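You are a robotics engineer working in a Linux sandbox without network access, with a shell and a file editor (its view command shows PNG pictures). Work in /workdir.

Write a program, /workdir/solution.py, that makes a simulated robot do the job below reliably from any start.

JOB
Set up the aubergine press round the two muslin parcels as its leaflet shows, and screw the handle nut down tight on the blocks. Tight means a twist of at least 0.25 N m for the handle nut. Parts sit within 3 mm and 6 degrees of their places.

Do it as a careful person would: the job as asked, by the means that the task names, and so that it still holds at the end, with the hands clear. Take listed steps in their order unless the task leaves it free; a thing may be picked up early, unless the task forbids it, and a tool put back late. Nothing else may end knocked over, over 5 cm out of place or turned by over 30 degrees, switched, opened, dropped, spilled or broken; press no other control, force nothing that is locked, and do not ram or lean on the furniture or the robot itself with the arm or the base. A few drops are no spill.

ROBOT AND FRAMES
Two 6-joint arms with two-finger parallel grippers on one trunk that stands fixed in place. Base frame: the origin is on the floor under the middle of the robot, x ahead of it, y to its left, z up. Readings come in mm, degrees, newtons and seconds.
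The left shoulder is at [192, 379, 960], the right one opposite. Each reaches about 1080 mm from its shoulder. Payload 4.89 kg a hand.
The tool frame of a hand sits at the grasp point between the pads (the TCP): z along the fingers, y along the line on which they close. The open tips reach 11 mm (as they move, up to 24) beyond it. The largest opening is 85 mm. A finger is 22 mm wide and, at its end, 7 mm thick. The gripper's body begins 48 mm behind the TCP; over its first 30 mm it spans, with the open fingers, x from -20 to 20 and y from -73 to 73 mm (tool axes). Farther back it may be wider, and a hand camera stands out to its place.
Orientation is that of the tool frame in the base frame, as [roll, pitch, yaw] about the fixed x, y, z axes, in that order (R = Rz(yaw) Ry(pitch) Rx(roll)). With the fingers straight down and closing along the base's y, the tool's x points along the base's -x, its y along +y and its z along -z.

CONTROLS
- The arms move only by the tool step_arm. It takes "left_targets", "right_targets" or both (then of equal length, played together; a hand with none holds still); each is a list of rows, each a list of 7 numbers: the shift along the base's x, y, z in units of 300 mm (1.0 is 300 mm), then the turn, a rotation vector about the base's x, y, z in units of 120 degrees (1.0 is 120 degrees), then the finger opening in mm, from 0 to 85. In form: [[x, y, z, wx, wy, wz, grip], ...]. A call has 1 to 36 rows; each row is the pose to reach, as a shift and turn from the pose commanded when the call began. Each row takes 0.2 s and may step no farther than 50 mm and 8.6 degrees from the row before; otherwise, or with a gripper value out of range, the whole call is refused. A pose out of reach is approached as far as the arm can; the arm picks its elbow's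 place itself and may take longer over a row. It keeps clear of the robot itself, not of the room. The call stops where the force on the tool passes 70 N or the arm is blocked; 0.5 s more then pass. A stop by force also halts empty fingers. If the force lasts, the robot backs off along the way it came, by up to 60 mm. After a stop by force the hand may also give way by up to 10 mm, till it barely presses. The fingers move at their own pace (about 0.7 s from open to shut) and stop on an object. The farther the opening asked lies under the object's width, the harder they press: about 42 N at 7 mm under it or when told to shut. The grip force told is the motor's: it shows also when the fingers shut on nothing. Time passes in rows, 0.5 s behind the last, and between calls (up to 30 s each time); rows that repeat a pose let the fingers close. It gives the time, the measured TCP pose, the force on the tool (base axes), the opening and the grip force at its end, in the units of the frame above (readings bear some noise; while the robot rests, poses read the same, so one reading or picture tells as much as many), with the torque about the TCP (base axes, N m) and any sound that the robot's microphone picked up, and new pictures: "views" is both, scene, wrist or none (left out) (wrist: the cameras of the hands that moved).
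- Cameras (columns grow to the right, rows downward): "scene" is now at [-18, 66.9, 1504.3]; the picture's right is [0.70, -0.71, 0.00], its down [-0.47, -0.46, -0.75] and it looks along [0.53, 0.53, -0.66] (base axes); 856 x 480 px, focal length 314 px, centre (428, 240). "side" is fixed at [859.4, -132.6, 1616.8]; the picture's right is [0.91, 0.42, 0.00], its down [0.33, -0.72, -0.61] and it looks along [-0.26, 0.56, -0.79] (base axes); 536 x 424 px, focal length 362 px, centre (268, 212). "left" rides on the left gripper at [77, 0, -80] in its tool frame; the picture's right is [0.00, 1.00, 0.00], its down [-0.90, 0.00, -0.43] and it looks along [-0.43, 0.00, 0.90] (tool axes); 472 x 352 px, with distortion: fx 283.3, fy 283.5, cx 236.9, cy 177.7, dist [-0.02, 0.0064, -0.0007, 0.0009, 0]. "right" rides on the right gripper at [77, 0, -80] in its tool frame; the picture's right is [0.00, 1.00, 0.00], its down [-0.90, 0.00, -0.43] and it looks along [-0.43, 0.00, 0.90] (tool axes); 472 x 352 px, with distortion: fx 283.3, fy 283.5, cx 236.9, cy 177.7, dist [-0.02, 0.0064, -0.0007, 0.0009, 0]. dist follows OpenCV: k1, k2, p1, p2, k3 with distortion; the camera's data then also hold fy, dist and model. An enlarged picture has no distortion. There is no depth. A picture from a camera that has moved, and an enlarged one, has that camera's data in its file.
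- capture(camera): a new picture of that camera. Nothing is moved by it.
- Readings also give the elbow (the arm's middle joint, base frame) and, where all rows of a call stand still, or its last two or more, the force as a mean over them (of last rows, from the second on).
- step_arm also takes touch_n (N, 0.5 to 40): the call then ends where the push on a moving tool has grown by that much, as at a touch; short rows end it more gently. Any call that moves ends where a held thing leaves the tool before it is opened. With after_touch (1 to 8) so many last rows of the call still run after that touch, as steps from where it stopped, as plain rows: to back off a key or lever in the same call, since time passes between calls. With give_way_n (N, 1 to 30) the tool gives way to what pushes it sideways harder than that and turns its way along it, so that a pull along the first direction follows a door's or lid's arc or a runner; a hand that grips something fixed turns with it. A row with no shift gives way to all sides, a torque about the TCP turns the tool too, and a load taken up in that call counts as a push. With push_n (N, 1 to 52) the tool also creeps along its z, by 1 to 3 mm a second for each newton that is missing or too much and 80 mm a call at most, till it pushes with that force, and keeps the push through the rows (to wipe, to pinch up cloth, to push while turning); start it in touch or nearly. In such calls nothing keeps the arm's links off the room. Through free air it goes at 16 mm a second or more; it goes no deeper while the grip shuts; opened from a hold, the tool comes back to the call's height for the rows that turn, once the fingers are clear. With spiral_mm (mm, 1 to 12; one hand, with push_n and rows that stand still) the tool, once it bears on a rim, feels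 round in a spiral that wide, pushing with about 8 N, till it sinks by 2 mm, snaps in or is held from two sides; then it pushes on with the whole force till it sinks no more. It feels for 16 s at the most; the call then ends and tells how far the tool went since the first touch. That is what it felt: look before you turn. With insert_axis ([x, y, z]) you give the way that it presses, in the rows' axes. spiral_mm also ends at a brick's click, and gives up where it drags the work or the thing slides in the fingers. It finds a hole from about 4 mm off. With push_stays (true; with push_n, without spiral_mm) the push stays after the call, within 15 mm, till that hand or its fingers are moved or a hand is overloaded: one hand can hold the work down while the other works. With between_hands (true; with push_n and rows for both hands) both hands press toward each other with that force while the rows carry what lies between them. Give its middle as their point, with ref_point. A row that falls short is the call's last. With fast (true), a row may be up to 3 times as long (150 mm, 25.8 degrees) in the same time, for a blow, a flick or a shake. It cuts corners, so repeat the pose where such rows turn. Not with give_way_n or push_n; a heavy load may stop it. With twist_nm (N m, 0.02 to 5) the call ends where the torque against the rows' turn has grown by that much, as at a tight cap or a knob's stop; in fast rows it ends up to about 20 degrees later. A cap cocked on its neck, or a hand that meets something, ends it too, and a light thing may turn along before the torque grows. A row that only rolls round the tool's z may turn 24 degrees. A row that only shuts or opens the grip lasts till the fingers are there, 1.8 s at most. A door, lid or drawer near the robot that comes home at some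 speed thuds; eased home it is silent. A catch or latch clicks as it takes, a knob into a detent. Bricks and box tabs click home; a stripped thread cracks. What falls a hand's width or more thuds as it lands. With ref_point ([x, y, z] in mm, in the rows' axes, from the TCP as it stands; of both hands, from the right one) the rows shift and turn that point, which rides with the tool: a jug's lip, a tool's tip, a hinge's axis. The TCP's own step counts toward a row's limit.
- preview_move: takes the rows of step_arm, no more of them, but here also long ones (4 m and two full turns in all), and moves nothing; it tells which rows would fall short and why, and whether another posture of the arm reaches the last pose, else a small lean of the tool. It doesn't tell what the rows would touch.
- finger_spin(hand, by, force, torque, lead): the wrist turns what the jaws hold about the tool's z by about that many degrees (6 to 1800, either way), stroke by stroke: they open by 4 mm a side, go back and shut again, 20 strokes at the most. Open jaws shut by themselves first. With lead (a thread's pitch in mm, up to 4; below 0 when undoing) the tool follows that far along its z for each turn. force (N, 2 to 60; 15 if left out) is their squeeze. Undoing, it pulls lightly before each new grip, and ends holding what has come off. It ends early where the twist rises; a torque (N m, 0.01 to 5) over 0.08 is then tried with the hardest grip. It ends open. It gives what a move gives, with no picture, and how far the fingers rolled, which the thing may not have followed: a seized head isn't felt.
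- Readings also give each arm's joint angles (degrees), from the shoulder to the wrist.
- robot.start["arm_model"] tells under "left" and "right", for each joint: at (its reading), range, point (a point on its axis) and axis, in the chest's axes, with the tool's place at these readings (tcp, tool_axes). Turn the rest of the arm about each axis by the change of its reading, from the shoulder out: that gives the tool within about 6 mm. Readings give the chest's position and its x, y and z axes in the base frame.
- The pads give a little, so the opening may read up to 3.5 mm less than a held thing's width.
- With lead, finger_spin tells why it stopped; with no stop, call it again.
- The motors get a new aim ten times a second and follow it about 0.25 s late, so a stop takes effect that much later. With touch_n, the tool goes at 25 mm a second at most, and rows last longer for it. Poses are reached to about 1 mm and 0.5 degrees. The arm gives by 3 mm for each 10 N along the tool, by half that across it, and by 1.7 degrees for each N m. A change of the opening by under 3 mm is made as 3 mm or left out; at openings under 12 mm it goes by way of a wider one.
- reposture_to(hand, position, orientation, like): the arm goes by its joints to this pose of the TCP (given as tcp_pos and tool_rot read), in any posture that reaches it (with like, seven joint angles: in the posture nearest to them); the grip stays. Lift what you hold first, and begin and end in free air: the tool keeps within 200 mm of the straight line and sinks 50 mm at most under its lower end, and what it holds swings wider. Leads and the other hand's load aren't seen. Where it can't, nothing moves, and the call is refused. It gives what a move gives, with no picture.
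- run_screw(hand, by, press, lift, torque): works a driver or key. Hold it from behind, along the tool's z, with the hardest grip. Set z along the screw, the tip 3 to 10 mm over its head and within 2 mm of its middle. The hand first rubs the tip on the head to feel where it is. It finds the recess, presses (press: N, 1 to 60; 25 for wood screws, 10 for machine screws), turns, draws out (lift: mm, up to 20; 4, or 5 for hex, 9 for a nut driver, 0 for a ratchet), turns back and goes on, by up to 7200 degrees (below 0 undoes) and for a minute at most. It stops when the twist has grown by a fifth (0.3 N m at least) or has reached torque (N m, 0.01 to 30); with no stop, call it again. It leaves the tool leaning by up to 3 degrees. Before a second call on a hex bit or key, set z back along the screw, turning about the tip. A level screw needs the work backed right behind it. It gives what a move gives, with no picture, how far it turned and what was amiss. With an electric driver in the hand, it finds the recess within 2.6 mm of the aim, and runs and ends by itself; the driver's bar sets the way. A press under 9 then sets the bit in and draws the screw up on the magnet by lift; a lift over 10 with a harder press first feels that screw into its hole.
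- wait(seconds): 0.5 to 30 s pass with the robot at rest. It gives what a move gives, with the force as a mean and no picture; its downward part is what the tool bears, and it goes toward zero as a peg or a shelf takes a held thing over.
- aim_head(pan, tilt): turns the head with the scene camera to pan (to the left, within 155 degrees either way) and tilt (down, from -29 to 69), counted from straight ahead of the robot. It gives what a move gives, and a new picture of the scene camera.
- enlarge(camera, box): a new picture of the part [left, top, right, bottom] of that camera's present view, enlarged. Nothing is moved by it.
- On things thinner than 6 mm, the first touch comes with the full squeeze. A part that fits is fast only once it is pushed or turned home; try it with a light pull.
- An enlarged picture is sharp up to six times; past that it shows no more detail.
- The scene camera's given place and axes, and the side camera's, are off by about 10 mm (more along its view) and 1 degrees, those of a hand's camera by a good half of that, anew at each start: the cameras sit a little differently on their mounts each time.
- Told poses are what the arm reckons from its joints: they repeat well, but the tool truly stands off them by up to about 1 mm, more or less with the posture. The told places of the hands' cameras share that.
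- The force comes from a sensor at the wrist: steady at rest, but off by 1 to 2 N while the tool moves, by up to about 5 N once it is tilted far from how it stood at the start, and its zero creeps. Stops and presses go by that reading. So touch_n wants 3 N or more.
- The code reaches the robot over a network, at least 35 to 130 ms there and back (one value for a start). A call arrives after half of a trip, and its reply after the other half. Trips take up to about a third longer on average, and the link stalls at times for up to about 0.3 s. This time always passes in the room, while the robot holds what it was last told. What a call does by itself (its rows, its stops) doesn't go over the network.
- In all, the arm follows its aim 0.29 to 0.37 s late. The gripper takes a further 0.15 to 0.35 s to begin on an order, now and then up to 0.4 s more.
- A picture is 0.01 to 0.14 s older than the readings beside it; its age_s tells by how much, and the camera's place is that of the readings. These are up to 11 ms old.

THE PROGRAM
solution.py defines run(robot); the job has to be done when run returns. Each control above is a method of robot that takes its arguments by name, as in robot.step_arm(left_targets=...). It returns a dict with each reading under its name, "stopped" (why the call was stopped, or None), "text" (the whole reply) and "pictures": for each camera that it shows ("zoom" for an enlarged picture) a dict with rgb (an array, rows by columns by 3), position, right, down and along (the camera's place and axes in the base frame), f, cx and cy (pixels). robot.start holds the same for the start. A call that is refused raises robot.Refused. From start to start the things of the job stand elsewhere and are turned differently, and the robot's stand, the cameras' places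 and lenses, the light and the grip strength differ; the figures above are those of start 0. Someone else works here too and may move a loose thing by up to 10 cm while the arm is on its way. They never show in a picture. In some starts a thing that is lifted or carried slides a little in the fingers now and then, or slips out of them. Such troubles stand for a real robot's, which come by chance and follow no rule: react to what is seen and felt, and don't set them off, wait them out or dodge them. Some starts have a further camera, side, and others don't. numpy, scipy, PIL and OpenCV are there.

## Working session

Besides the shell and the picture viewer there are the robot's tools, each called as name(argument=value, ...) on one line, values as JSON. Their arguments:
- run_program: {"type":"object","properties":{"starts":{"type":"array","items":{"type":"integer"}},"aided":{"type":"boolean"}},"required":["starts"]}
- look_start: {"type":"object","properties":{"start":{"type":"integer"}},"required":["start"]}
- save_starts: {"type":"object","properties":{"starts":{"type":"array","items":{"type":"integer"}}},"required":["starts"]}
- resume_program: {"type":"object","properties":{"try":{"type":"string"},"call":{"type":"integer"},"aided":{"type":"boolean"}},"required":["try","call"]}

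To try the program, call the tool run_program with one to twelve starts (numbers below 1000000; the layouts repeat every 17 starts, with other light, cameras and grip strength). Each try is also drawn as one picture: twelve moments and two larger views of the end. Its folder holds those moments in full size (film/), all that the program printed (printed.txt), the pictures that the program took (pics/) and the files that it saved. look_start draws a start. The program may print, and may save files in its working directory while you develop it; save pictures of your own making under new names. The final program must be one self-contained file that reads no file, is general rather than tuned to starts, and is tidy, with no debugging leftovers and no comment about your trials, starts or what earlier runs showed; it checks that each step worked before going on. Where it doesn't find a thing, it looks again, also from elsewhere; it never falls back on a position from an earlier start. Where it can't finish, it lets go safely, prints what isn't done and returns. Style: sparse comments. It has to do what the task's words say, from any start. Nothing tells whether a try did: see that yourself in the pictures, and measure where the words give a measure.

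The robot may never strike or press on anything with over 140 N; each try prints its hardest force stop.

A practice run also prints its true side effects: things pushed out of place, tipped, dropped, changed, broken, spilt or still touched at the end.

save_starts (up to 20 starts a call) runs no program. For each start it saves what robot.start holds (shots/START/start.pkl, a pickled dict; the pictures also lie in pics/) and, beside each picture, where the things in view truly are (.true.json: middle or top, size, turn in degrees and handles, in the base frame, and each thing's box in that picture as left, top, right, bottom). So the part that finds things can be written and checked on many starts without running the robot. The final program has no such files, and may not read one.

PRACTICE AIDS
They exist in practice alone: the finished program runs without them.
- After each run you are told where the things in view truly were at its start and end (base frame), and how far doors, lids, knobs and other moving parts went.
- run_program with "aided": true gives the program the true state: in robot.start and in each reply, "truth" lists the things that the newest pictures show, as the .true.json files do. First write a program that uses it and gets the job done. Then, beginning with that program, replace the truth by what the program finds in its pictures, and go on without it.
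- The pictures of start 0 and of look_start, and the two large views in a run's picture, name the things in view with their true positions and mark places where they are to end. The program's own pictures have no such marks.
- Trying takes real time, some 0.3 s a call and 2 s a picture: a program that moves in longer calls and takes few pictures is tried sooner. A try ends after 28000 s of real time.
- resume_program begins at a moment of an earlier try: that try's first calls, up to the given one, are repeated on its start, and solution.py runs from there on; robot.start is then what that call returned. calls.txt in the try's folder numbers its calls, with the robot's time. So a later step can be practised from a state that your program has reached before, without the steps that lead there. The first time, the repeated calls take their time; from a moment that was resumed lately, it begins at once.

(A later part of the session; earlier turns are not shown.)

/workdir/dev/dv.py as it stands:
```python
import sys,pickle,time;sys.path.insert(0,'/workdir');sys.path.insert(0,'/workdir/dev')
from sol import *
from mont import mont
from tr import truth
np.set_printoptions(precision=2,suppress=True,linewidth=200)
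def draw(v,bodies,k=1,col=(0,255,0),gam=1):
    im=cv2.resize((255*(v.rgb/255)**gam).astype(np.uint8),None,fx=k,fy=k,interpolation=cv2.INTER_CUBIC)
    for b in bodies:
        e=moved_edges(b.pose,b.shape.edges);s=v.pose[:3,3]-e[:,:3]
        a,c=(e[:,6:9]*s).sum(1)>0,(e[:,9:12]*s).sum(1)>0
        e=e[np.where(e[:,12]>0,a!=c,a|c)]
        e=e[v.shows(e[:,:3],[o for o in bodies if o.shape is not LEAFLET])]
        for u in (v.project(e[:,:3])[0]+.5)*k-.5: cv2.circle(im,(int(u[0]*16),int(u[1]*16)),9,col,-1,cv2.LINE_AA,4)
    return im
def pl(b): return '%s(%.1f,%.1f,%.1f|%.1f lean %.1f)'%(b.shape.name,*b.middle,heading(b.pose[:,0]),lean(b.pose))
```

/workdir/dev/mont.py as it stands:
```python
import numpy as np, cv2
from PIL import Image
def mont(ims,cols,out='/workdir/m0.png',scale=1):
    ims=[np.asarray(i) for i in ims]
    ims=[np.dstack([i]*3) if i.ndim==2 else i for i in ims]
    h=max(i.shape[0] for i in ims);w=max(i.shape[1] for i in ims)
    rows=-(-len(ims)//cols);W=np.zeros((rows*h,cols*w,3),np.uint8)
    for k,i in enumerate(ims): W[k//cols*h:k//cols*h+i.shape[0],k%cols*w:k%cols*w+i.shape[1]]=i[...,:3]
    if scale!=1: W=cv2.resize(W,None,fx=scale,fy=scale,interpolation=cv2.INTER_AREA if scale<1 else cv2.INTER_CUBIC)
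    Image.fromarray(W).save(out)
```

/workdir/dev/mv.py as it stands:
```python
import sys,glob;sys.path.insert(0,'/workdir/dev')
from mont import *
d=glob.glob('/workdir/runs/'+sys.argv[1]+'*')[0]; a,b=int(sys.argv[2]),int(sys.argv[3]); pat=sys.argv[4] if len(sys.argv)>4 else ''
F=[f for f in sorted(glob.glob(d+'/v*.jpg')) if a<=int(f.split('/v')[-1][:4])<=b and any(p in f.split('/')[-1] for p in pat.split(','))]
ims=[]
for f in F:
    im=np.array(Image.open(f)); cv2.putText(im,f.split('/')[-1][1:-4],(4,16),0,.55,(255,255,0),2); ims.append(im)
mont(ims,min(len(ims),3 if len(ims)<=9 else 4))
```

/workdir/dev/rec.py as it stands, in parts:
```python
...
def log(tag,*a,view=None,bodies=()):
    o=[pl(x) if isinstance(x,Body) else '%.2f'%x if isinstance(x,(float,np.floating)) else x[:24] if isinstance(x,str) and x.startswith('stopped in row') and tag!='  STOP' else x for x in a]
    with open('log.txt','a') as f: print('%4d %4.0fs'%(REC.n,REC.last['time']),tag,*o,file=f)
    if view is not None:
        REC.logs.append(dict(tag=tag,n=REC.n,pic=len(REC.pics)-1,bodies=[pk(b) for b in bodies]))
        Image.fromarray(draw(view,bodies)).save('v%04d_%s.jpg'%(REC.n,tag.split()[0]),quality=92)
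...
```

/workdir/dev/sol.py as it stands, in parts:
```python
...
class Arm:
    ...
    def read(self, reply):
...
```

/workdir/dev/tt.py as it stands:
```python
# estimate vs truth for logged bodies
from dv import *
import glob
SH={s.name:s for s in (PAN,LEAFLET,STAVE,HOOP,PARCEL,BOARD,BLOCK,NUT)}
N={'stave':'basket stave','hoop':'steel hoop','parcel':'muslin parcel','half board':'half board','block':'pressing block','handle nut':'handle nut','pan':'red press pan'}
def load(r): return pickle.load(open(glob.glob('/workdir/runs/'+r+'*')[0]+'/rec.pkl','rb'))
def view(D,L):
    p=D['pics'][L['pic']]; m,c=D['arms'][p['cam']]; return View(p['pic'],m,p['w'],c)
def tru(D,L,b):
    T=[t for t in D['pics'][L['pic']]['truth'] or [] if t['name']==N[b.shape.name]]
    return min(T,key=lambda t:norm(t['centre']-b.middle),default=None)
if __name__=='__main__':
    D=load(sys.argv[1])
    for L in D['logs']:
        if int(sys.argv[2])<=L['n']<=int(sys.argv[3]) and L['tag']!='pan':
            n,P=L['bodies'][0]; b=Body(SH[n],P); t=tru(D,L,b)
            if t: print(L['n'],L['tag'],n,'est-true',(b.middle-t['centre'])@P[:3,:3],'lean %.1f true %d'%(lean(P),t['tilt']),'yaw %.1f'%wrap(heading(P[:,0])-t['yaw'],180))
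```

```bash
cd /workdir; cat dev/sim.py; cat dev/lay.py; ls shots; cat shots/9/pics/*scene*.true.json | head -c 3000
```

```text
# kinematic dry run of the planning on the layouts
import sys;sys.path.insert(0,'/workdir/dev')
import sol
from lay import *
sol.log=lambda *a,**k:None
NUTPOS={}
def dry(k,dpan=(0,0)):
    R,pan,L,B,c=layout(k); J=Job(R); t=time.time()
    J.pan,J.leaflet=pan,L; J.frame=at(*pan.pose[:2,3],TABLE,heading(L.pose[:,0])); J.loose=B
    pan.pose=shift(*dpan)@pan.pose
    for x in truth(k):
        if 'stave' in x['name'] and x['tilt']>5: B.append(Body(STAVE,at(*x['centre'][:2],TABLE,x['yaw'])@KIT[STAVE].rests[1]))
    B.append(Body(NUT,J.frame@at(365,-105,5,30)))
    def spots(shape):
        reach=norm((shape.corners-shape.middle)[:,:2],axis=1).max()+12; S=[]
        grid=ground(J.pan.middle,240,20,TABLE+10).reshape(-1,3); room=np.min([b.distance(grid) for b in J.bodies()],axis=0)
        for s in sorted(grid[room>reach+15,:2],key=lambda p:norm(p-J.pan.middle[:2])+.3*norm(p)):
            l=apply(inv(J.frame),np.r_[s,0])
            if l[1]>-160+reach and (abs(l[0])<115-reach or l[1]>165+reach) and all(norm(s-q)>45 for q in S): S.append(s)
        return S[:10]
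    J.free_spots=spots; J.seek=lambda s:None
    for a in J.arms:
        n=sum(any((p@CAMERA)[2,2]<-.72 for p in a.viewpoints(pan.pose[:3,3]+25*UP,d,[pan,L],aim)) for d,*aim in ((250, 0, 0), (330, 10, 22), (330, 10, -22), (250, 0, 0), (380, -14, 0), (300, 14, 0)))
        a.calibrated=n>=5
    o=['+'.join(a.name[0] for a in J.ready)]
    for j,(sh,_) in enumerate(STEPS):
      for tr in range(3):
        try: p,direct=J.choose(j)
        except Trouble as e:
            o.append('[%s]'%sh.name); J.built[j]=Body(sh,J.goals(j)[0]); c=[b for b in J.loose if b.shape is sh]; c and J.loose.remove(c[0]); break
        J.loose.remove(p.body); a=p.arm; a.pose=raised(p.start@p.grasp.pose,50); a.load=Body(sh,inv(p.grasp.pose)); a.opening=p.grasp.width-8
        e=KIT[sh].entry; out=apply(p.goal,sh.middle)-pan.middle; out[2]=0; out*=e.outward/max(norm(out),1)
        t0=time.time()
        try: W=a.route(shift(*out)@raised(p.goal@p.grasp.pose,e.hover) if direct else raised(p.goal@p.grasp.pose,35),J.bodies()); w='' if time.time()-t0<.7 else '(%d,%.0fs,z%.0f)'%(len(W),time.time()-t0,max(x[2,3] for x in W))
        except Trouble: w='!NOWAY'
        a.load=None
        o.append('%s%s%s%.0f%s/%.0f%s'%('' if direct else '>',sh.name[:2],a.name[0].upper(),lean(p.grasp.pose),'' if p.grasp.width==KIT[sh].grasps[0].width else 'w',p.cost,w))
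        if direct: J.built[j]=Body(sh,raised(p.goal,-e.drop)); break
        J.loose.append(Body(sh,p.goal))
    print(k,*o,'%.0fs'%(time.time()-t),flush=True)
if __name__=='__main__':
    for k in map(int,sys.argv[1:]): dry(k)
from dv import *
class Fake:
    def __init__(s,k): s.start=pickle.load(open(f'/workdir/shots/{k}/start.pkl','rb'))
def layout(k):
    R=Fake(k); B=[]
    for t in truth(k):
        n=t['name']; c=t['centre']; z=t['foot_top_z'][0]; P=at(c[0],c[1],z,t['yaw'])
        if 'pan' in n: pan=Body(PAN,P@shift(0,8.5,0))
        elif 'stave' in n:
            if t['tilt']<5: B.append(Body(STAVE,P))
        elif 'hoop' in n: B.append(Body(HOOP,P))
        elif 'parcel' in n: B.append(Body(PARCEL,P@shift(0,-25.2,0)))
        elif 'board' in n: B.append(Body(BOARD,P@shift(0,-26.6,0)))
        elif 'block' in n: B.append(Body(BLOCK,P))
    v=View(R.start['pictures']['scene']); c=spot_pan(v,(750,0),750); L=spot_leaflet(v,c)
    return R,pan,L,B,c
0
1
10
11
12
13
14
15
16
2
3
4
5
6
7
8
9
{"time_s": 0.0, "things": [{"name": "red press pan", "centre": [760.0, -67.0, 813.0], "size": [173.0, 190.0, 146.0], "yaw": 101.0, "tilt": 0, "foot_top_z": [740.0, 886.0], "box": [380, 206, 439, 263]}, {"name": "basket stave", "centre": [892.0, 215.0, 795.0], "size": [32.0, 12.0, 100.0], "yaw": 135.0, "tilt": 0, "foot_top_z": [745.0, 845.0], "box": [305, 197, 320, 223]}, {"name": "basket stave", "centre": [850.0, 230.0, 795.0], "size": [32.0, 12.0, 100.0], "yaw": -90.0, "tilt": 0, "foot_top_z": [745.0, 845.0], "box": [296, 211, 314, 232]}, {"name": "basket stave", "centre": [850.0, 170.0, 795.0], "size": [32.0, 12.0, 100.0], "yaw": -90.0, "tilt": 0, "foot_top_z": [745.0, 845.0], "box": [319, 204, 334, 229]}, {"name": "basket stave", "centre": [947.0, 157.0, 795.0], "size": [32.0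, 12.0, 100.0], "yaw": -123.0, "tilt": 0, "foot_top_z": [745.0, 845.0], "box": [323, 184, 338, 210]}, {"name": "basket stave", "centre": [938.0, 281.0, 795.0], "size": [32.0, 12.0, 100.0], "yaw": 90.0, "tilt": 0, "foot_top_z": [745.0, 845.0], "box": [287, 208, 297, 215]}, {"name": "basket stave", "centre": [751.0, 103.0, 795.0], "size": [32.0, 12.0, 100.0], "yaw": 42.0, "tilt": 0, "foot_top_z": [745.0, 845.0], "box": [341, 222, 357, 254]}, {"name": "basket stave", "centre": [798.0, 87.0, 795.0], "size": [32.0, 12.0, 100.0], "yaw": 37.0, "tilt": 0, "foot_top_z": [745.0, 845.0], "box": [347, 211, 361, 242]}, {"name": "basket stave", "centre": [891.0, 165.0, 795.0], "size": [32.0, 12.0, 100.0], "yaw": 119.0, "tilt": 0, "foot_top_z": [745.0, 845.0], "box": [320, 194, 336, 222]}, {"name": "steel hoop", "centre": [721.0, 218.0, 754.0], "size": [134.0, 134.0, 19.0], "yaw": -102.0, "tilt": 0, "foot_top_z": [745.0, 764.0], "box": [285, 242, 335, 282]}, {"name": "muslin parcel", "centre": [883.0, -293.0, 771.0], "size": [86.0, 36.0, 52.0], "yaw": -91.0, "tilt": 0, "foot_top_z": [745.0, 797.0], "box": [461, 191, 487, 211]}, {"name": "half board", "centre": [814.0, -292.0, 758.0], "size": [90.0, 38.0, 26.0], "yaw": -91.0, "tilt": 0, "foot_top_z": [745.0, 771.0], "box": [465, 213, 493, 226]}, {"name": "pressing block", "centre": [713.0, -256.0, 757.0], "size": [20.0, 72.0, 24.0], "yaw": -91.0, "tilt": 0, "foot_top_z": [745.0, 769.0], "box": [468, 230, 481, 253]}, {"name": "muslin parcel", "centre": [881.0, -409.0, 771.0], "size": [86.0, 36.0, 52.0], "yaw": -91.0, "tilt": 0, "foot_top_z": [745.0, 797.0], "box": [495, 188, 521, 207]}, {"name": "half board", "centre": [811.0, -408.0, 758.0], "size": [90.0, 38.0, 26.0], "yaw": -91.0, "tilt": 0, "foot_top_z": [745.0, 771.0], "box": [500,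 209, 528, 222]}, {"name": "pressing block", "centre": [712.0, -308.0, 757.0], "size": [20.0, 72.0, 24.0], "yaw": -91.0, "tilt": 0, "foot_top_z": [745.0, 769.0], "box": [485, 228, 499, 251]}]}
```

```bash
cd /workdir; awk '$1>=286' runs/015_start1/log.txt | cut -c1-220 | head -120
```

```text
 286  514s pan [-0.17  0.32  0.02] 0.89
 286  514s   other 13 [ 0.   -1.71  0.04] 1.66 0.76
 286  514s placed 14 [ 0.54 -0.43  0.04] 1.86 0.94
 286  514s === ck 15
 286  514s plan 15 handle nut(673.1,-439.8,763.3|137.4 lean 0.0) right 0.00 29.50 45.50 0.00 direct
 288  517s look handle nut(674.0,-439.9,763.3|137.0 lean 0.0) [ 0.89 -0.1   0.  ] 0.76
 289  521s down [ 0.07  0.3  -0.81 -0.2   0.1  -0.28] [ 0.3 -0.8  0.4] None
 290  521s look handle nut(674.2,-440.3,763.3|136.5 lean 0.0) [ 0.17 -0.4   0.  ] 0.70
 291  523s grip 30.10 38.90 [-0.3 -1.5  0.2]
 293  524s hold [1.43 0.2  1.63 0.01 0.04 0.11] 0.62 SLID 0.76 30.10
 295  531s hold [-0.01 -0.12 -0.   -0.    0.01  0.02] 0.71 30.10
 295  531s pan [-0.39 -0.4  -0.05] 0.78
 296  535s set [ 0.85  0.3  -0.75  0.11 -0.15 -0.24] [ 0.3 -1.2 -2.6] [ 0.11 -0.08 -0.01] stopped in row 15 (right
 297  535s hold [ 0.04  0.14 -0.02  0.    0.01  0.08] 0.68 30.10
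 297  535s pan [-0.07  0.15 -0.01] 0.81
 297  535s seat [ 0.24 -0.96  0.  ] 0.21 height 0.56
 300  539s pan [ 0.06 -0.04  0.09] 0.76
 300  539s placed 15 [-0.12 -1.03  0.06] 0.16 0.77
 300  539s === ck 16
 302  541s pan [ 0.18  0.15 -0.07] 0.76
 302  541s nut [-0.23 -0.15  0.26  0.   -0.    0.03] 134.95 0.74
 305  546s   STOP stopped in row 3 (right hand): the torque grew by the amount asked; the commanded pose is now the measured one
 316  562s tight [0.   0.05 0.05 0.09 0.08 0.05 0.05 0.06 0.06 0.05 0.07 0.06] 30.80 None
 316  562s turn 135.08 [-6.  -2.2  1.8] [-0.2  -0.92  0.04] -0.02 None
 320  567s pan [0.56 0.04 0.09] 0.83
 320  567s nut [ 0.07  0.3  -0.18  0.06 -0.1  -1.56] 134.92 0.60
 323  574s   STOP stopped in row 3 (right hand): the torque grew by the amount asked; the commanded pose is now the measured one
 334  590s tight [ 0.    0.01  0.03  0.03  0.04  0.04  0.05  0.04  0.05  0.04 -0.01  0.05] 31.10 None
 334  590s turn 134.93 [-2.5  0.9  0.8] [-0.64  0.14  0.05] 0.00 None
 339  599s pan [ 0.28 -0.6   0.02] 0.92
 339  599s nut [-0.04  0.19 -0.15 -0.12  0.16 -1.19] 134.75 0.44
 342  607s turn 132.96 [-4.9 -0.6  3.2] [0.29 0.23 0.03] 0.01 None
 347  617s pan [-0.1   0.28 -0.  ] 0.83
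 347  617s nut [ -0.21   0.25   0.03   0.04   0.04 -19.76] 132.99 0.42
 350  628s turn 130.48 [-5.3  1.   3.3] [0.38 0.07 0.  ] 0.00 None
 355  638s pan [ 0.14 -0.09 -0.21] 0.84
 355  638s nut [  0.18  -0.11   0.34   0.01  -0.01 -29.95] 130.85 0.38
 355  638s TROUBLE the nut isn't seen on the spindle
 360  646s === ck 16
 362  647s pan [-0.18 -0.06 -0.06] 0.82
 362  647s nut [  0.27  -0.11   0.15  -0.02   0.02 -10.11] 130.69 0.36
 362  647s TROUBLE the nut isn't seen on the spindle
 367  654s === ck 16
 369  656s pan [ 0.08 -0.1   0.05] 0.81
 369  656s nut [ 0.09 -0.14  0.14 -0.04  0.05  9.74] 130.65 0.35
 369  656s TROUBLE the nut isn't seen on the spindle
 374  663s === ck 16
 376  664s pan [ 0.06  0.18 -0.06] 0.90
 376  664s nut [ -0.01  -0.15   0.2   -0.11   0.03 -70.43] 130.70 0.37
 376  664s TROUBLE the nut isn't seen on the spindle
 381  672s === ck 16
 383  673s pan [-0.08 -0.2  -0.02] 0.82
 383  673s nut [ 0.14 -0.17  0.17 -0.04  0.06  9.72] 130.70 0.36
 383  673s TROUBLE the nut isn't seen on the spindle
 388  680s === ck 16
 390  682s pan [ 0.    0.2  -0.09] 0.83
 390  682s nut [ -0.23   0.05  -0.07  -0.28   0.09 -61.13] 130.37 0.37
 390  682s TROUBLE the nut isn't seen on the spindle
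 395  689s === ck 16
 397  690s pan [-0.08  0.03 -0.03] 0.82
 397  690s nut [ -0.21  -0.12   0.07  -0.25   0.06 -70.96] 130.54 0.37
 397  690s TROUBLE the nut isn't seen on the spindle
 402  697s === ck 16
 404  699s pan [ 0.15 -0.14  0.01] 0.85
 404  699s nut [ -0.36  -0.35  -0.07  -0.32   0.17 -41.42] 130.41 0.38
 404  699s TROUBLE the nut isn't seen on the spindle
 409  706s === ck 16
 411  707s pan [ 0.06 -0.1   0.04] 0.82
 411  707s nut [-0.11  0.12 -0.09  0.02 -0.13 70.5 ] 130.35 0.35
 411  707s TROUBLE the nut isn't seen on the spindle
 413  709s end
 413  709s JUDGE stave 1.2/1 1.1/1 1.5/1 0.6/1 1.3/1 0.8/0 0.8/0 0.6/0; hoop 1.3/0; parcel 2.2/6 1.4/0; half b 1.3/1 0.8/0; block 0.6/2 1.0/2
```

```bash
cd /workdir/dev; python mv.py 015_start1 300 460 nut; ls /workdir/runs/015_start1 | head -30
```

```text
calls.txt
ck0000.pkl
ck0026.pkl
ck0040.pkl
ck0055.pkl
ck0071.pkl
ck0089.pkl
ck0111.pkl
ck0125.pkl
ck0140.pkl
ck0154.pkl
ck0168.pkl
ck0184.pkl
ck0198.pkl
ck0213.pkl
ck0227.pkl
ck0241.pkl
ck0257.pkl
ck0271.pkl
ck0286.pkl
ck0300.pkl
ck0360.pkl
ck0367.pkl
ck0374.pkl
ck0381.pkl
ck0388.pkl
ck0395.pkl
ck0402.pkl
ck0409.pkl
film
```

View /workdir/m0.png

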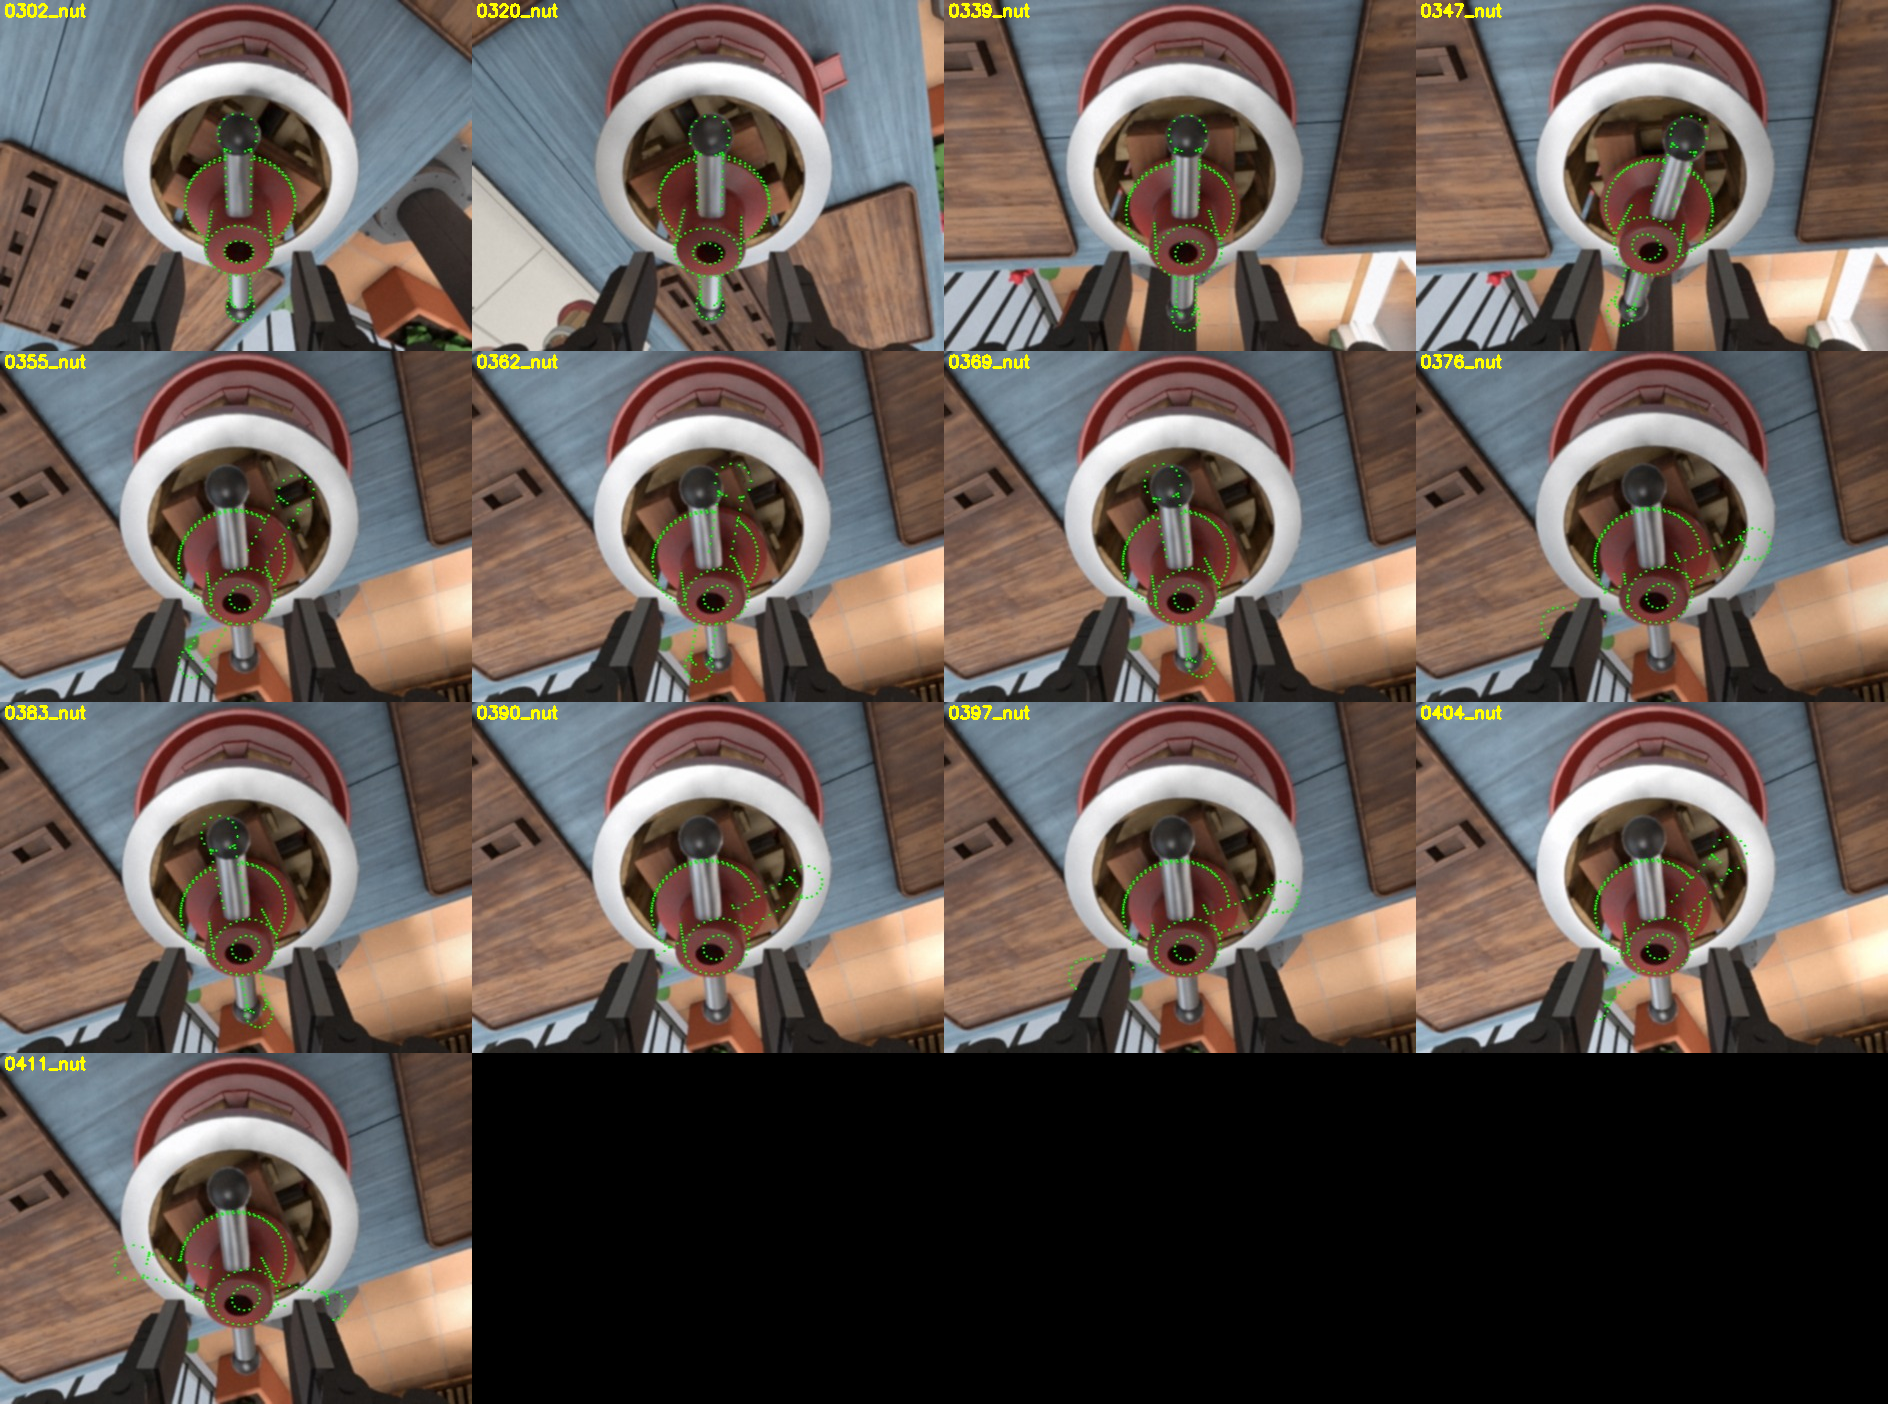

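```bash
cd /workdir/dev; cat > q.py <<'E'
from tt import *
D=load('015_start1')
for p in D['pics']:
    if p['n']>=293 and p['truth']:
        print(p['n'],[(t['name'][:6],t['centre'],t['yaw'],t['tilt']) for t in p['truth'] if 'nut' in t['name'] or 'pan' in t['name']])
for n,k,kw,o in D['calls']:
    if 300<=n<=356 and k=='step_arm':
        print(n,len(kw['right_targets']),{a:b for a,b in kw.items() if 'targets' not in a},o['right_tcp_pos'],o['right_tool_rot'],o['right_force'],o['right_torque'],o['right_gripper_width'],o['right_gripper_force'])
E
python q.py | cut -c1-230; ls /workdir/runs/015_start1/ | grep -v -e '^ck' -e '^v0'
```

```text
293 [('red pr', [761.0, -116.0, 813.0], -88.0, 0)]
295 [('red pr', [761.0, -116.0, 813.0], -88.0, 0)]
297 [('red pr', [761.0, -116.0, 813.0], -88.0, 0)]
300 [('red pr', [761.0, -116.0, 813.0], -88.0, 0)]
302 [('red pr', [761.0, -116.0, 813.0], -88.0, 0)]
320 [('red pr', [761.0, -116.0, 813.0], -88.0, 0)]
339 [('red pr', [761.0, -116.0, 813.0], -88.0, 0)]
347 [('red pr', [761.0, -116.0, 813.0], -88.0, 0)]
355 [('red pr', [761.0, -116.0, 813.0], -88.0, 0)]
362 [('red pr', [761.0, -116.0, 813.0], -88.0, 0)]
369 [('red pr', [761.0, -116.0, 813.0], -88.0, 0)]
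376 [('red pr', [761.0, -116.0, 813.0], -88.0, 0)]
383 [('red pr', [761.0, -116.0, 813.0], -88.0, 0)]
390 [('red pr', [761.0, -116.0, 813.0], -88.0, 0)]
397 [('red pr', [761.0, -116.0, 813.0], -88.0, 0)]
404 [('red pr', [761.0, -116.0, 813.0], -88.0, 0)]
411 [('red pr', [761.0, -116.0, 813.0], -88.0, 0)]
413 [('red pr', [761.0, -116.0, 813.0], -88.0, 0)]
301 3 {} [771.3, -118.6, 941.2] [-180.0, 7.9, -57.5] [0.4, -1.2, 0.7] [0.13, 0.06, 0.0] 42.3 0.2
303 9 {'touch_n': 6.0} [771.0, -118.5, 911.8] [179.7, 8.2, -58.1] [0.4, -2.0, 0.8] [0.25, 0.06, -0.02] 42.3 0.0
304 3 {} [770.9, -118.6, 911.8] [179.6, 8.2, -58.1] [0.3, -2.0, 1.1] [0.2, 0.1, -0.02] 30.1 34.6
305 12 {'push_n': 4, 'twist_nm': 0.15} [770.3, -118.8, 911.7] [178.6, 7.1, -82.4] [-2.5, -2.7, 1.8] [0.23, -0.2, -0.04] 30.1 35.5
306 4 {'twist_nm': 0.5} [770.2, -118.9, 911.7] [178.5, 7.2, -85.3] [-5.8, -2.9, 0.8] [0.26, -0.61, 0.03] 30.1 35.5
307 4 {'twist_nm': 0.5} [770.0, -118.9, 911.7] [178.4, 7.2, -88.6] [-2.5, -2.4, 0.1] [0.3, -0.64, 0.03] 30.1 35.3
308 4 {'twist_nm': 0.5} [770.0, -118.9, 911.7] [178.1, 7.0, -91.2] [-2.9, -1.8, -0.1] [0.14, -0.68, 0.07] 30.4 35.3
309 4 {'twist_nm': 0.5} [770.0, -118.9, 911.7] [177.8, 6.9, -94.4] [-3.9, -2.0, 1.2] [0.1, -0.74, 0.06] 30.4 36.2
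310 4 {'twist_nm': 0.5} [770.0, -118.9, 911.7] [177.7, 7.0, -97.4] [-4.5, -2.7, 0.7] [0.1, -0.79, 0.03] 30.4 36.5
311 4 {'twist_nm': 0.5} [770.1, -118.9, 911.8] [177.5, 7.0, -100.4] [-4.6, -2.6, 0.8] [0.07, -0.81, 0.03] 30.4 36.4
312 4 {'twist_nm': 0.5} [770.3, -118.8, 911.9] [176.9, 6.4, -103.4] [-5.3, -1.6, 0.5] [-0.04, -0.84, 0.04] 30.8 37.3
313 4 {'twist_nm': 0.5} [770.3, -118.8, 911.9] [176.6, 6.3, -106.6] [-5.2, -2.4, 1.3] [-0.03, -0.8, 0.04] 30.8 37.2
314 4 {'twist_nm': 0.5} [770.6, -118.9, 912.1] [176.2, 6.4, -109.5] [-5.2, -1.4, 0.0] [-0.16, -0.93, 0.03] 30.8 37.5
315 4 {'twist_nm': 0.5} [769.9, -118.8, 911.9] [176.0, 5.8, -112.4] [-4.4, -1.6, 0.4] [-0.22, -0.86, 0.05] 30.8 38.2
316 4 {'twist_nm': 0.5} [769.8, -118.8, 911.9] [176.0, 5.8, -115.6] [-6.0, -2.2, 1.8] [-0.2, -0.92, 0.04] 30.8 37.6
317 3 {} [769.6, -118.7, 912.1] [176.1, 5.7, -115.6] [0.0, -1.7, 0.1] [0.22, 0.0, -0.01] 44.1 0.0
318 3 {} [771.3, -118.7, 939.4] [174.4, 5.8, -115.7] [0.2, -0.9, 0.0] [0.1, 0.05, -0.02] 44.1 0.1
319 3 {} [767.6, -118.4, 940.5] [179.9, 7.9, -114.9] [-0.1, -0.9, 0.7] [0.11, 0.03, -0.01] 44.1 0.0
321 9 {'touch_n': 6.0} [768.7, -119.3, 912.4] [179.7, 8.3, -115.9] [-0.1, -1.5, 0.7] [0.18, 0.02, -0.01] 44.1 0.1
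322 3 {} [768.4, -119.1, 912.5] [179.7, 8.3, -115.9] [-1.0, -1.0, 0.5] [0.22, 0.08, 0.0] 30.1 36.6
323 12 {'push_n': 4, 'twist_nm': 0.15} [767.9, -118.2, 912.1] [177.4, 6.3, -150.9] [-1.0, 0.4, 1.5] [-0.05, -0.1, -0.03] 30.4 37.9
324 4 {'twist_nm': 0.5} [767.7, -118.1, 912.1] [177.6, 6.6, -153.9] [-0.7, -0.8, 0.8] [-0.11, -0.11, 0.01] 30.4 38.0
325 4 {'twist_nm': 0.5} [767.7, -118.0, 912.1] [177.5, 6.3, -156.8] [-0.5, 0.8, 0.2] [-0.58, -0.28, 0.03] 30.4 37.8
326 4 {'twist_nm': 0.5} [767.7, -117.9, 912.2] [177.3, 6.1, -159.5] [-0.6, 1.0, 0.9] [-0.35, -0.24, 0.03] 30.4 37.7
327 4 {'twist_nm': 0.5} [767.7, -117.9, 912.2] [177.1, 6.0, -162.9] [-0.9, 0.2, 0.7] [-0.69, -0.3, 0.04] 30.4 37.7
328 4 {'twist_nm': 0.5} [767.7, -117.8, 912.2] [176.9, 5.8, -165.8] [-0.7, 0.6, 0.0] [-0.82, -0.28, 0.04] 30.8 38.4
329 4 {'twist_nm': 0.5} [767.7, -117.8, 912.3] [176.7, 5.6, -168.7] [-0.2, 0.7, 0.8] [-0.81, -0.19, 0.05] 30.8 38.4
330 4 {'twist_nm': 0.5} [767.6, -117.7, 912.3] [176.6, 5.7, -171.7] [0.6, 0.2, 0.6] [-0.49, 0.02, 0.04] 30.8 38.6
331 4 {'twist_nm': 0.5} [767.7, -117.7, 912.4] [176.0, 5.0, -174.7] [-3.3, 0.9, 0.8] [-0.81, -0.15, 0.05] 30.8 38.7
332 4 {'twist_nm': 0.5} [767.6, -117.7, 912.3] [175.9, 5.0, -177.8] [-3.1, 0.5, 3.9] [-0.84, 0.05, 0.04] 30.8 38.5
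333 4 {'twist_nm': 0.5} [767.6, -117.5, 912.3] [175.7, 4.9, 179.3] [-2.2, 0.5, 1.0] [-0.67, 0.21, -0.01] 30.8 39.3
334 4 {'twist_nm': 0.5} [767.6, -117.5, 912.3] [175.3, 4.7, 176.1] [-2.5, 0.9, 0.8] [-0.64, 0.14, 0.05] 31.1 38.9
335 3 {} [767.7, -118.2, 912.0] [173.8, 4.4, 176.0] [0.3, -1.3, 0.0] [0.16, 0.07, -0.01] 44.4 0.0
336 3 {} [767.6, -118.3, 940.0] [173.8, 4.4, 176.0] [0.2, -1.9, 0.2] [0.23, 0.04, -0.02] 44.4 0.1
337 21 {} [772.5, -115.6, 939.9] [178.7, 6.9, -18.9] [-0.2, -0.4, 0.6] [0.05, -0.04, 0.01] 41.6 0.1
338 4 {} [773.5, -116.9, 940.8] [179.9, 8.0, -3.4] [0.5, -0.1, 0.2] [0.0, 0.07, 0.01] 41.6 0.1
340 9 {'touch_n': 6.0} [773.0, -116.8, 912.6] [179.9, 8.0, -4.5] [0.4, -0.9, 0.6] [0.1, 0.06, -0.01] 41.6 0.1
341 3 {} [773.0, -116.6, 912.5] [-180.0, 8.0, -4.9] [0.5, 0.4, 0.3] [0.06, 0.06, 0.01] 30.1 35.0
342 12 {'push_n': 4, 'twist_nm': 0.15} [770.6, -116.6, 911.0] [179.6, -8.1, 175.2] [-4.9, -0.6, 3.2] [0.29, 0.23, 0.03] 28.7 32.0
343 3 {} [770.6, -116.6, 911.0] [179.6, -8.0, 174.9] [0.8, -0.8, 0.1] [0.09, 0.12, -0.02] 41.6 0.1
344 3 {} [772.4, -116.6, 938.2] [179.9, -7.9, 175.3] [0.8, -1.1, 0.9] [0.13, 0.1, -0.03] 41.6 0.1
345 22 {} [772.4, -117.2, 972.9] [177.8, 7.9, -20.1] [0.4, -0.7, 0.3] [0.08, 0.05, -0.03] 41.6 0.1
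346 5 {} [772.6, -117.3, 938.3] [179.9, 8.0, -4.7] [0.8, -1.7, -0.8] [0.23, 0.14, -0.03] 41.6 0.0
348 18 {'touch_n': 6.0} [772.4, -117.8, 911.3] [-180.0, 8.0, -24.1] [0.1, -1.1, 0.4] [0.12, 0.02, 0.0] 41.6 0.0
349 3 {} [772.5, -117.7, 911.3] [-180.0, 8.0, -24.1] [1.1, -0.7, 0.9] [0.2, 0.08, 0.0] 30.1 33.7
350 12 {'push_n': 4, 'twist_nm': 0.15} [770.5, -116.7, 908.9] [179.9, -8.4, 155.8] [-5.3, 1.0, 3.3] [0.38, 0.07, 0.0] 30.1 34.3
351 3 {} [770.5, -116.8, 908.9] [179.9, -8.4, 155.7] [0.3, -1.4, 0.7] [0.17, 0.03, -0.03] 43.8 0.0
352 3 {} [771.7, -117.6, 935.7] [-179.7, -7.8, 156.1] [0.8, -1.0, 0.4] [0.12, 0.12, -0.04] 43.8 0.0
353 22 {} [772.1, -117.7, 971.4] [177.4, 7.4, -40.1] [1.2, -1.0, -0.1] [0.13, 0.18, -0.01] 43.8 0.1
354 5 {} [772.3, -118.4, 936.3] [-179.7, 8.3, -24.4] [0.8, -1.6, 0.4] [0.2, 0.11, -0.03] 43.8 0.1
calls.txt
film
film.png
log.txt
pics
printed.txt
rec.pkl
solution.py
```

```bash
cd /workdir; for r in 015_start1 015_start9; do echo $r; grep -a "hold" runs/$r/log.txt | awk '{print}' | sed 's/  */ /g' | grep -a SLID | cut -c1-120; done; cd dev; cat > q.py <<'E'
from tt import *
for r in ('015_start1','015_start9'):
    D=load(r); 
    txt=open('/workdir/runs/%s/log.txt'%r).read().split('\n')
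    import re,collections
    S=collections.defaultdict(list)
    for L in D['logs']:
        if L['tag']=='hold':
            l=[t for t in txt if t.startswith('%4d '%L['n']) and ' hold ' in t][0]
            S[L['bodies'][0][0]].append(l.split(']')[1].split()[0]+('*' if 'SLID' in l else ''))
    for k,v in S.items(): print(k,*v)
E
python q.py
```

```text
015_start1
 48 119s hold [ 1.8 0.26 0.89 0.02 -0.1 0.05] 0.79 SLID 0.92 34.30
 52 125s hold [ 0.88 -0.03 0.79 0.01 -0.94 0.09] 0.83 SLID 0.95 34.30
 78 169s hold [-3.37 0.65 -4.81 0.06 -1. 0.06] 0.77 SLID 0.90 11.90
 80 172s hold [ 1.96 0.03 0.66 0.03 -0.86 0.03] 0.74 SLID 0.86 11.90
 82 176s hold [-3.92 -0.31 1.47 0. 3.67 0. ] 0.81 SLID 0.93 11.90
 86 180s hold [-3.81 -0.16 1.02 0.01 3.05 -0.02] 0.80 SLID 0.95 11.90
 100 202s hold [-5.29 0.41 -2.71 0.05 -1.29 0.09] 0.65 SLID 0.79 11.90
 206 379s hold [ 4.23 -0.21 0.79 0.03 -2.47 0. ] 0.71 SLID 0.84 11.90
 254 464s hold [ 0.01 -0.68 0.66 -1.24 0.01 0.08] 0.64 SLID 0.78 12.90
 278 500s hold [ 0.68 0.04 0.55 -0.03 0.74 0.08] 0.56 SLID 0.84 72.10
 293 524s hold [1.43 0.2 1.63 0.01 0.04 0.11] 0.62 SLID 0.76 30.10
015_start9
 51 124s hold [12.05 -0.4 -0.4 -0. -9.14 -0.06] 0.62 SLID 0.77 34.00
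 60 138s hold [ 5.73 0. -0.81 0.02 -8.49 -0.04] 0.48 SLID 0.74 34.00
 67 153s hold [-3.21 0.22 -4.3 -0.02 9.92 -0.05] 0.56 SLID 0.69 33.50
 155 318s hold [12.79 -0.1 -3.97 0.02 -8.28 0.02] 0.66 SLID 0.81 12.00
 157 320s hold [-4.51 -0.29 -6.02 0.02 -0.34 0.07] 0.53 SLID 0.81 12.00
 164 330s hold [-18.82 0.91 3.34 0.06 7.51 0.01] 0.70 SLID 0.84 12.00
 169 344s hold [ 1.53 -0.56 -0.16 0.01 2.79 0.03] 0.68 SLID 0.89 12.00
 171 346s hold [ 0.69 -0.43 -0.27 -0.03 2.09 0. ] 0.78 SLID 0.93 12.00
 191 385s hold [ 9.81 -0.12 -5.07 -0.01 -6.34 -0.01] 0.67 SLID 0.86 12.00
 231 447s hold [13.36 -0.36 -3.74 0.06 -8.43 0.06] 0.74 SLID 0.87 12.00
 233 449s hold [-0.19 -0.1 -4.19 0.02 -0.54 0.08] 0.64 SLID 0.85 12.00
 235 452s hold [-5.81 -0.02 -4.47 0.03 -0.84 0.08] 0.72 SLID 0.85 12.00
 237 454s hold [18.22 -0.45 -0.94 -0.01 -7.54 0.03] 0.65 SLID 0.88 12.00
 239 457s hold [-7.85 0.23 0.16 0.06 8.16 0.07] 0.71 SLID 0.86 12.00
 243 463s hold [-3.28 -0. -4.13 0.06 -1.49 0.13] 0.72 SLID 0.83 12.00
 249 473s hold [ 9.89 -0.28 -5.16 -0.02 -7.12 0.03] 0.79 SLID 0.91 12.00
 255 487s hold [-5.59 0.01 1.51 0. 0.62 0. ] 0.78 SLID 0.89 12.00
 298 562s hold [-1.1 0.47 -6.77 0.02 -1.3 0.03] 0.65 SLID 0.83 12.00
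 329 620s hold [ 4.35 -0.15 -0.49 -0.02 -2.11 0.04] 0.62 SLID 0.89 12.00
parcel 0.79* 0.84 0.83* 0.90 0.90 0.87
stave 0.77* 0.74* 0.81* 0.91 0.80* 0.76 0.81 0.65* 0.71 0.70 0.68 0.72 0.89 0.93 0.84 0.84 0.82 0.74 0.72 0.84 0.75 0.79 0.71 0.79 0.88 0.89 0.70 0.94 0.87 0.84 0.71* 0.89 0.81
hoop 0.95 0.95 0.94
half board 0.80 0.77 0.67 0.75 0.78 0.64*
block 0.91 0.80 0.86 0.56* 0.74 0.79
handle nut 0.62* 0.71 0.68
parcel 0.93 0.62* 0.74 0.74 0.69 0.48* 0.56* 0.96 0.91 0.90 0.91 0.92 0.96
stave 0.83 0.91 0.77 0.88 0.82 0.66* 0.53* 0.78 0.81 0.70* 0.74 0.68* 0.78* 0.85 0.96 0.86 0.67* 0.81 0.77 0.80 0.80 0.77 0.76 0.87 0.87 0.73 0.78 0.95 0.74* 0.64* 0.72* 0.65* 0.71* 0.78 0.72* 0.85 0.79* 0.78* 0.82 0.89 0.78 0.79 0.87 0.74 0.96 0.65* 0.81 0.90 0.91 0.78 0.95 0.92 0.62* 0.85 0.81
hoop 0.97 0.95 0.98
half board 0.82 0.92 0.84 0.79 0.79 0.74 0.83 0.93 0.83 0.80 0.59 0.67
```

```bash
cd /workdir/dev; python mv.py 015_start9 45 200 hold; cd ..; python -c "
from PIL import Image; print(Image.open('m0.png').size)"
```

```text
(1888, 3159)
```

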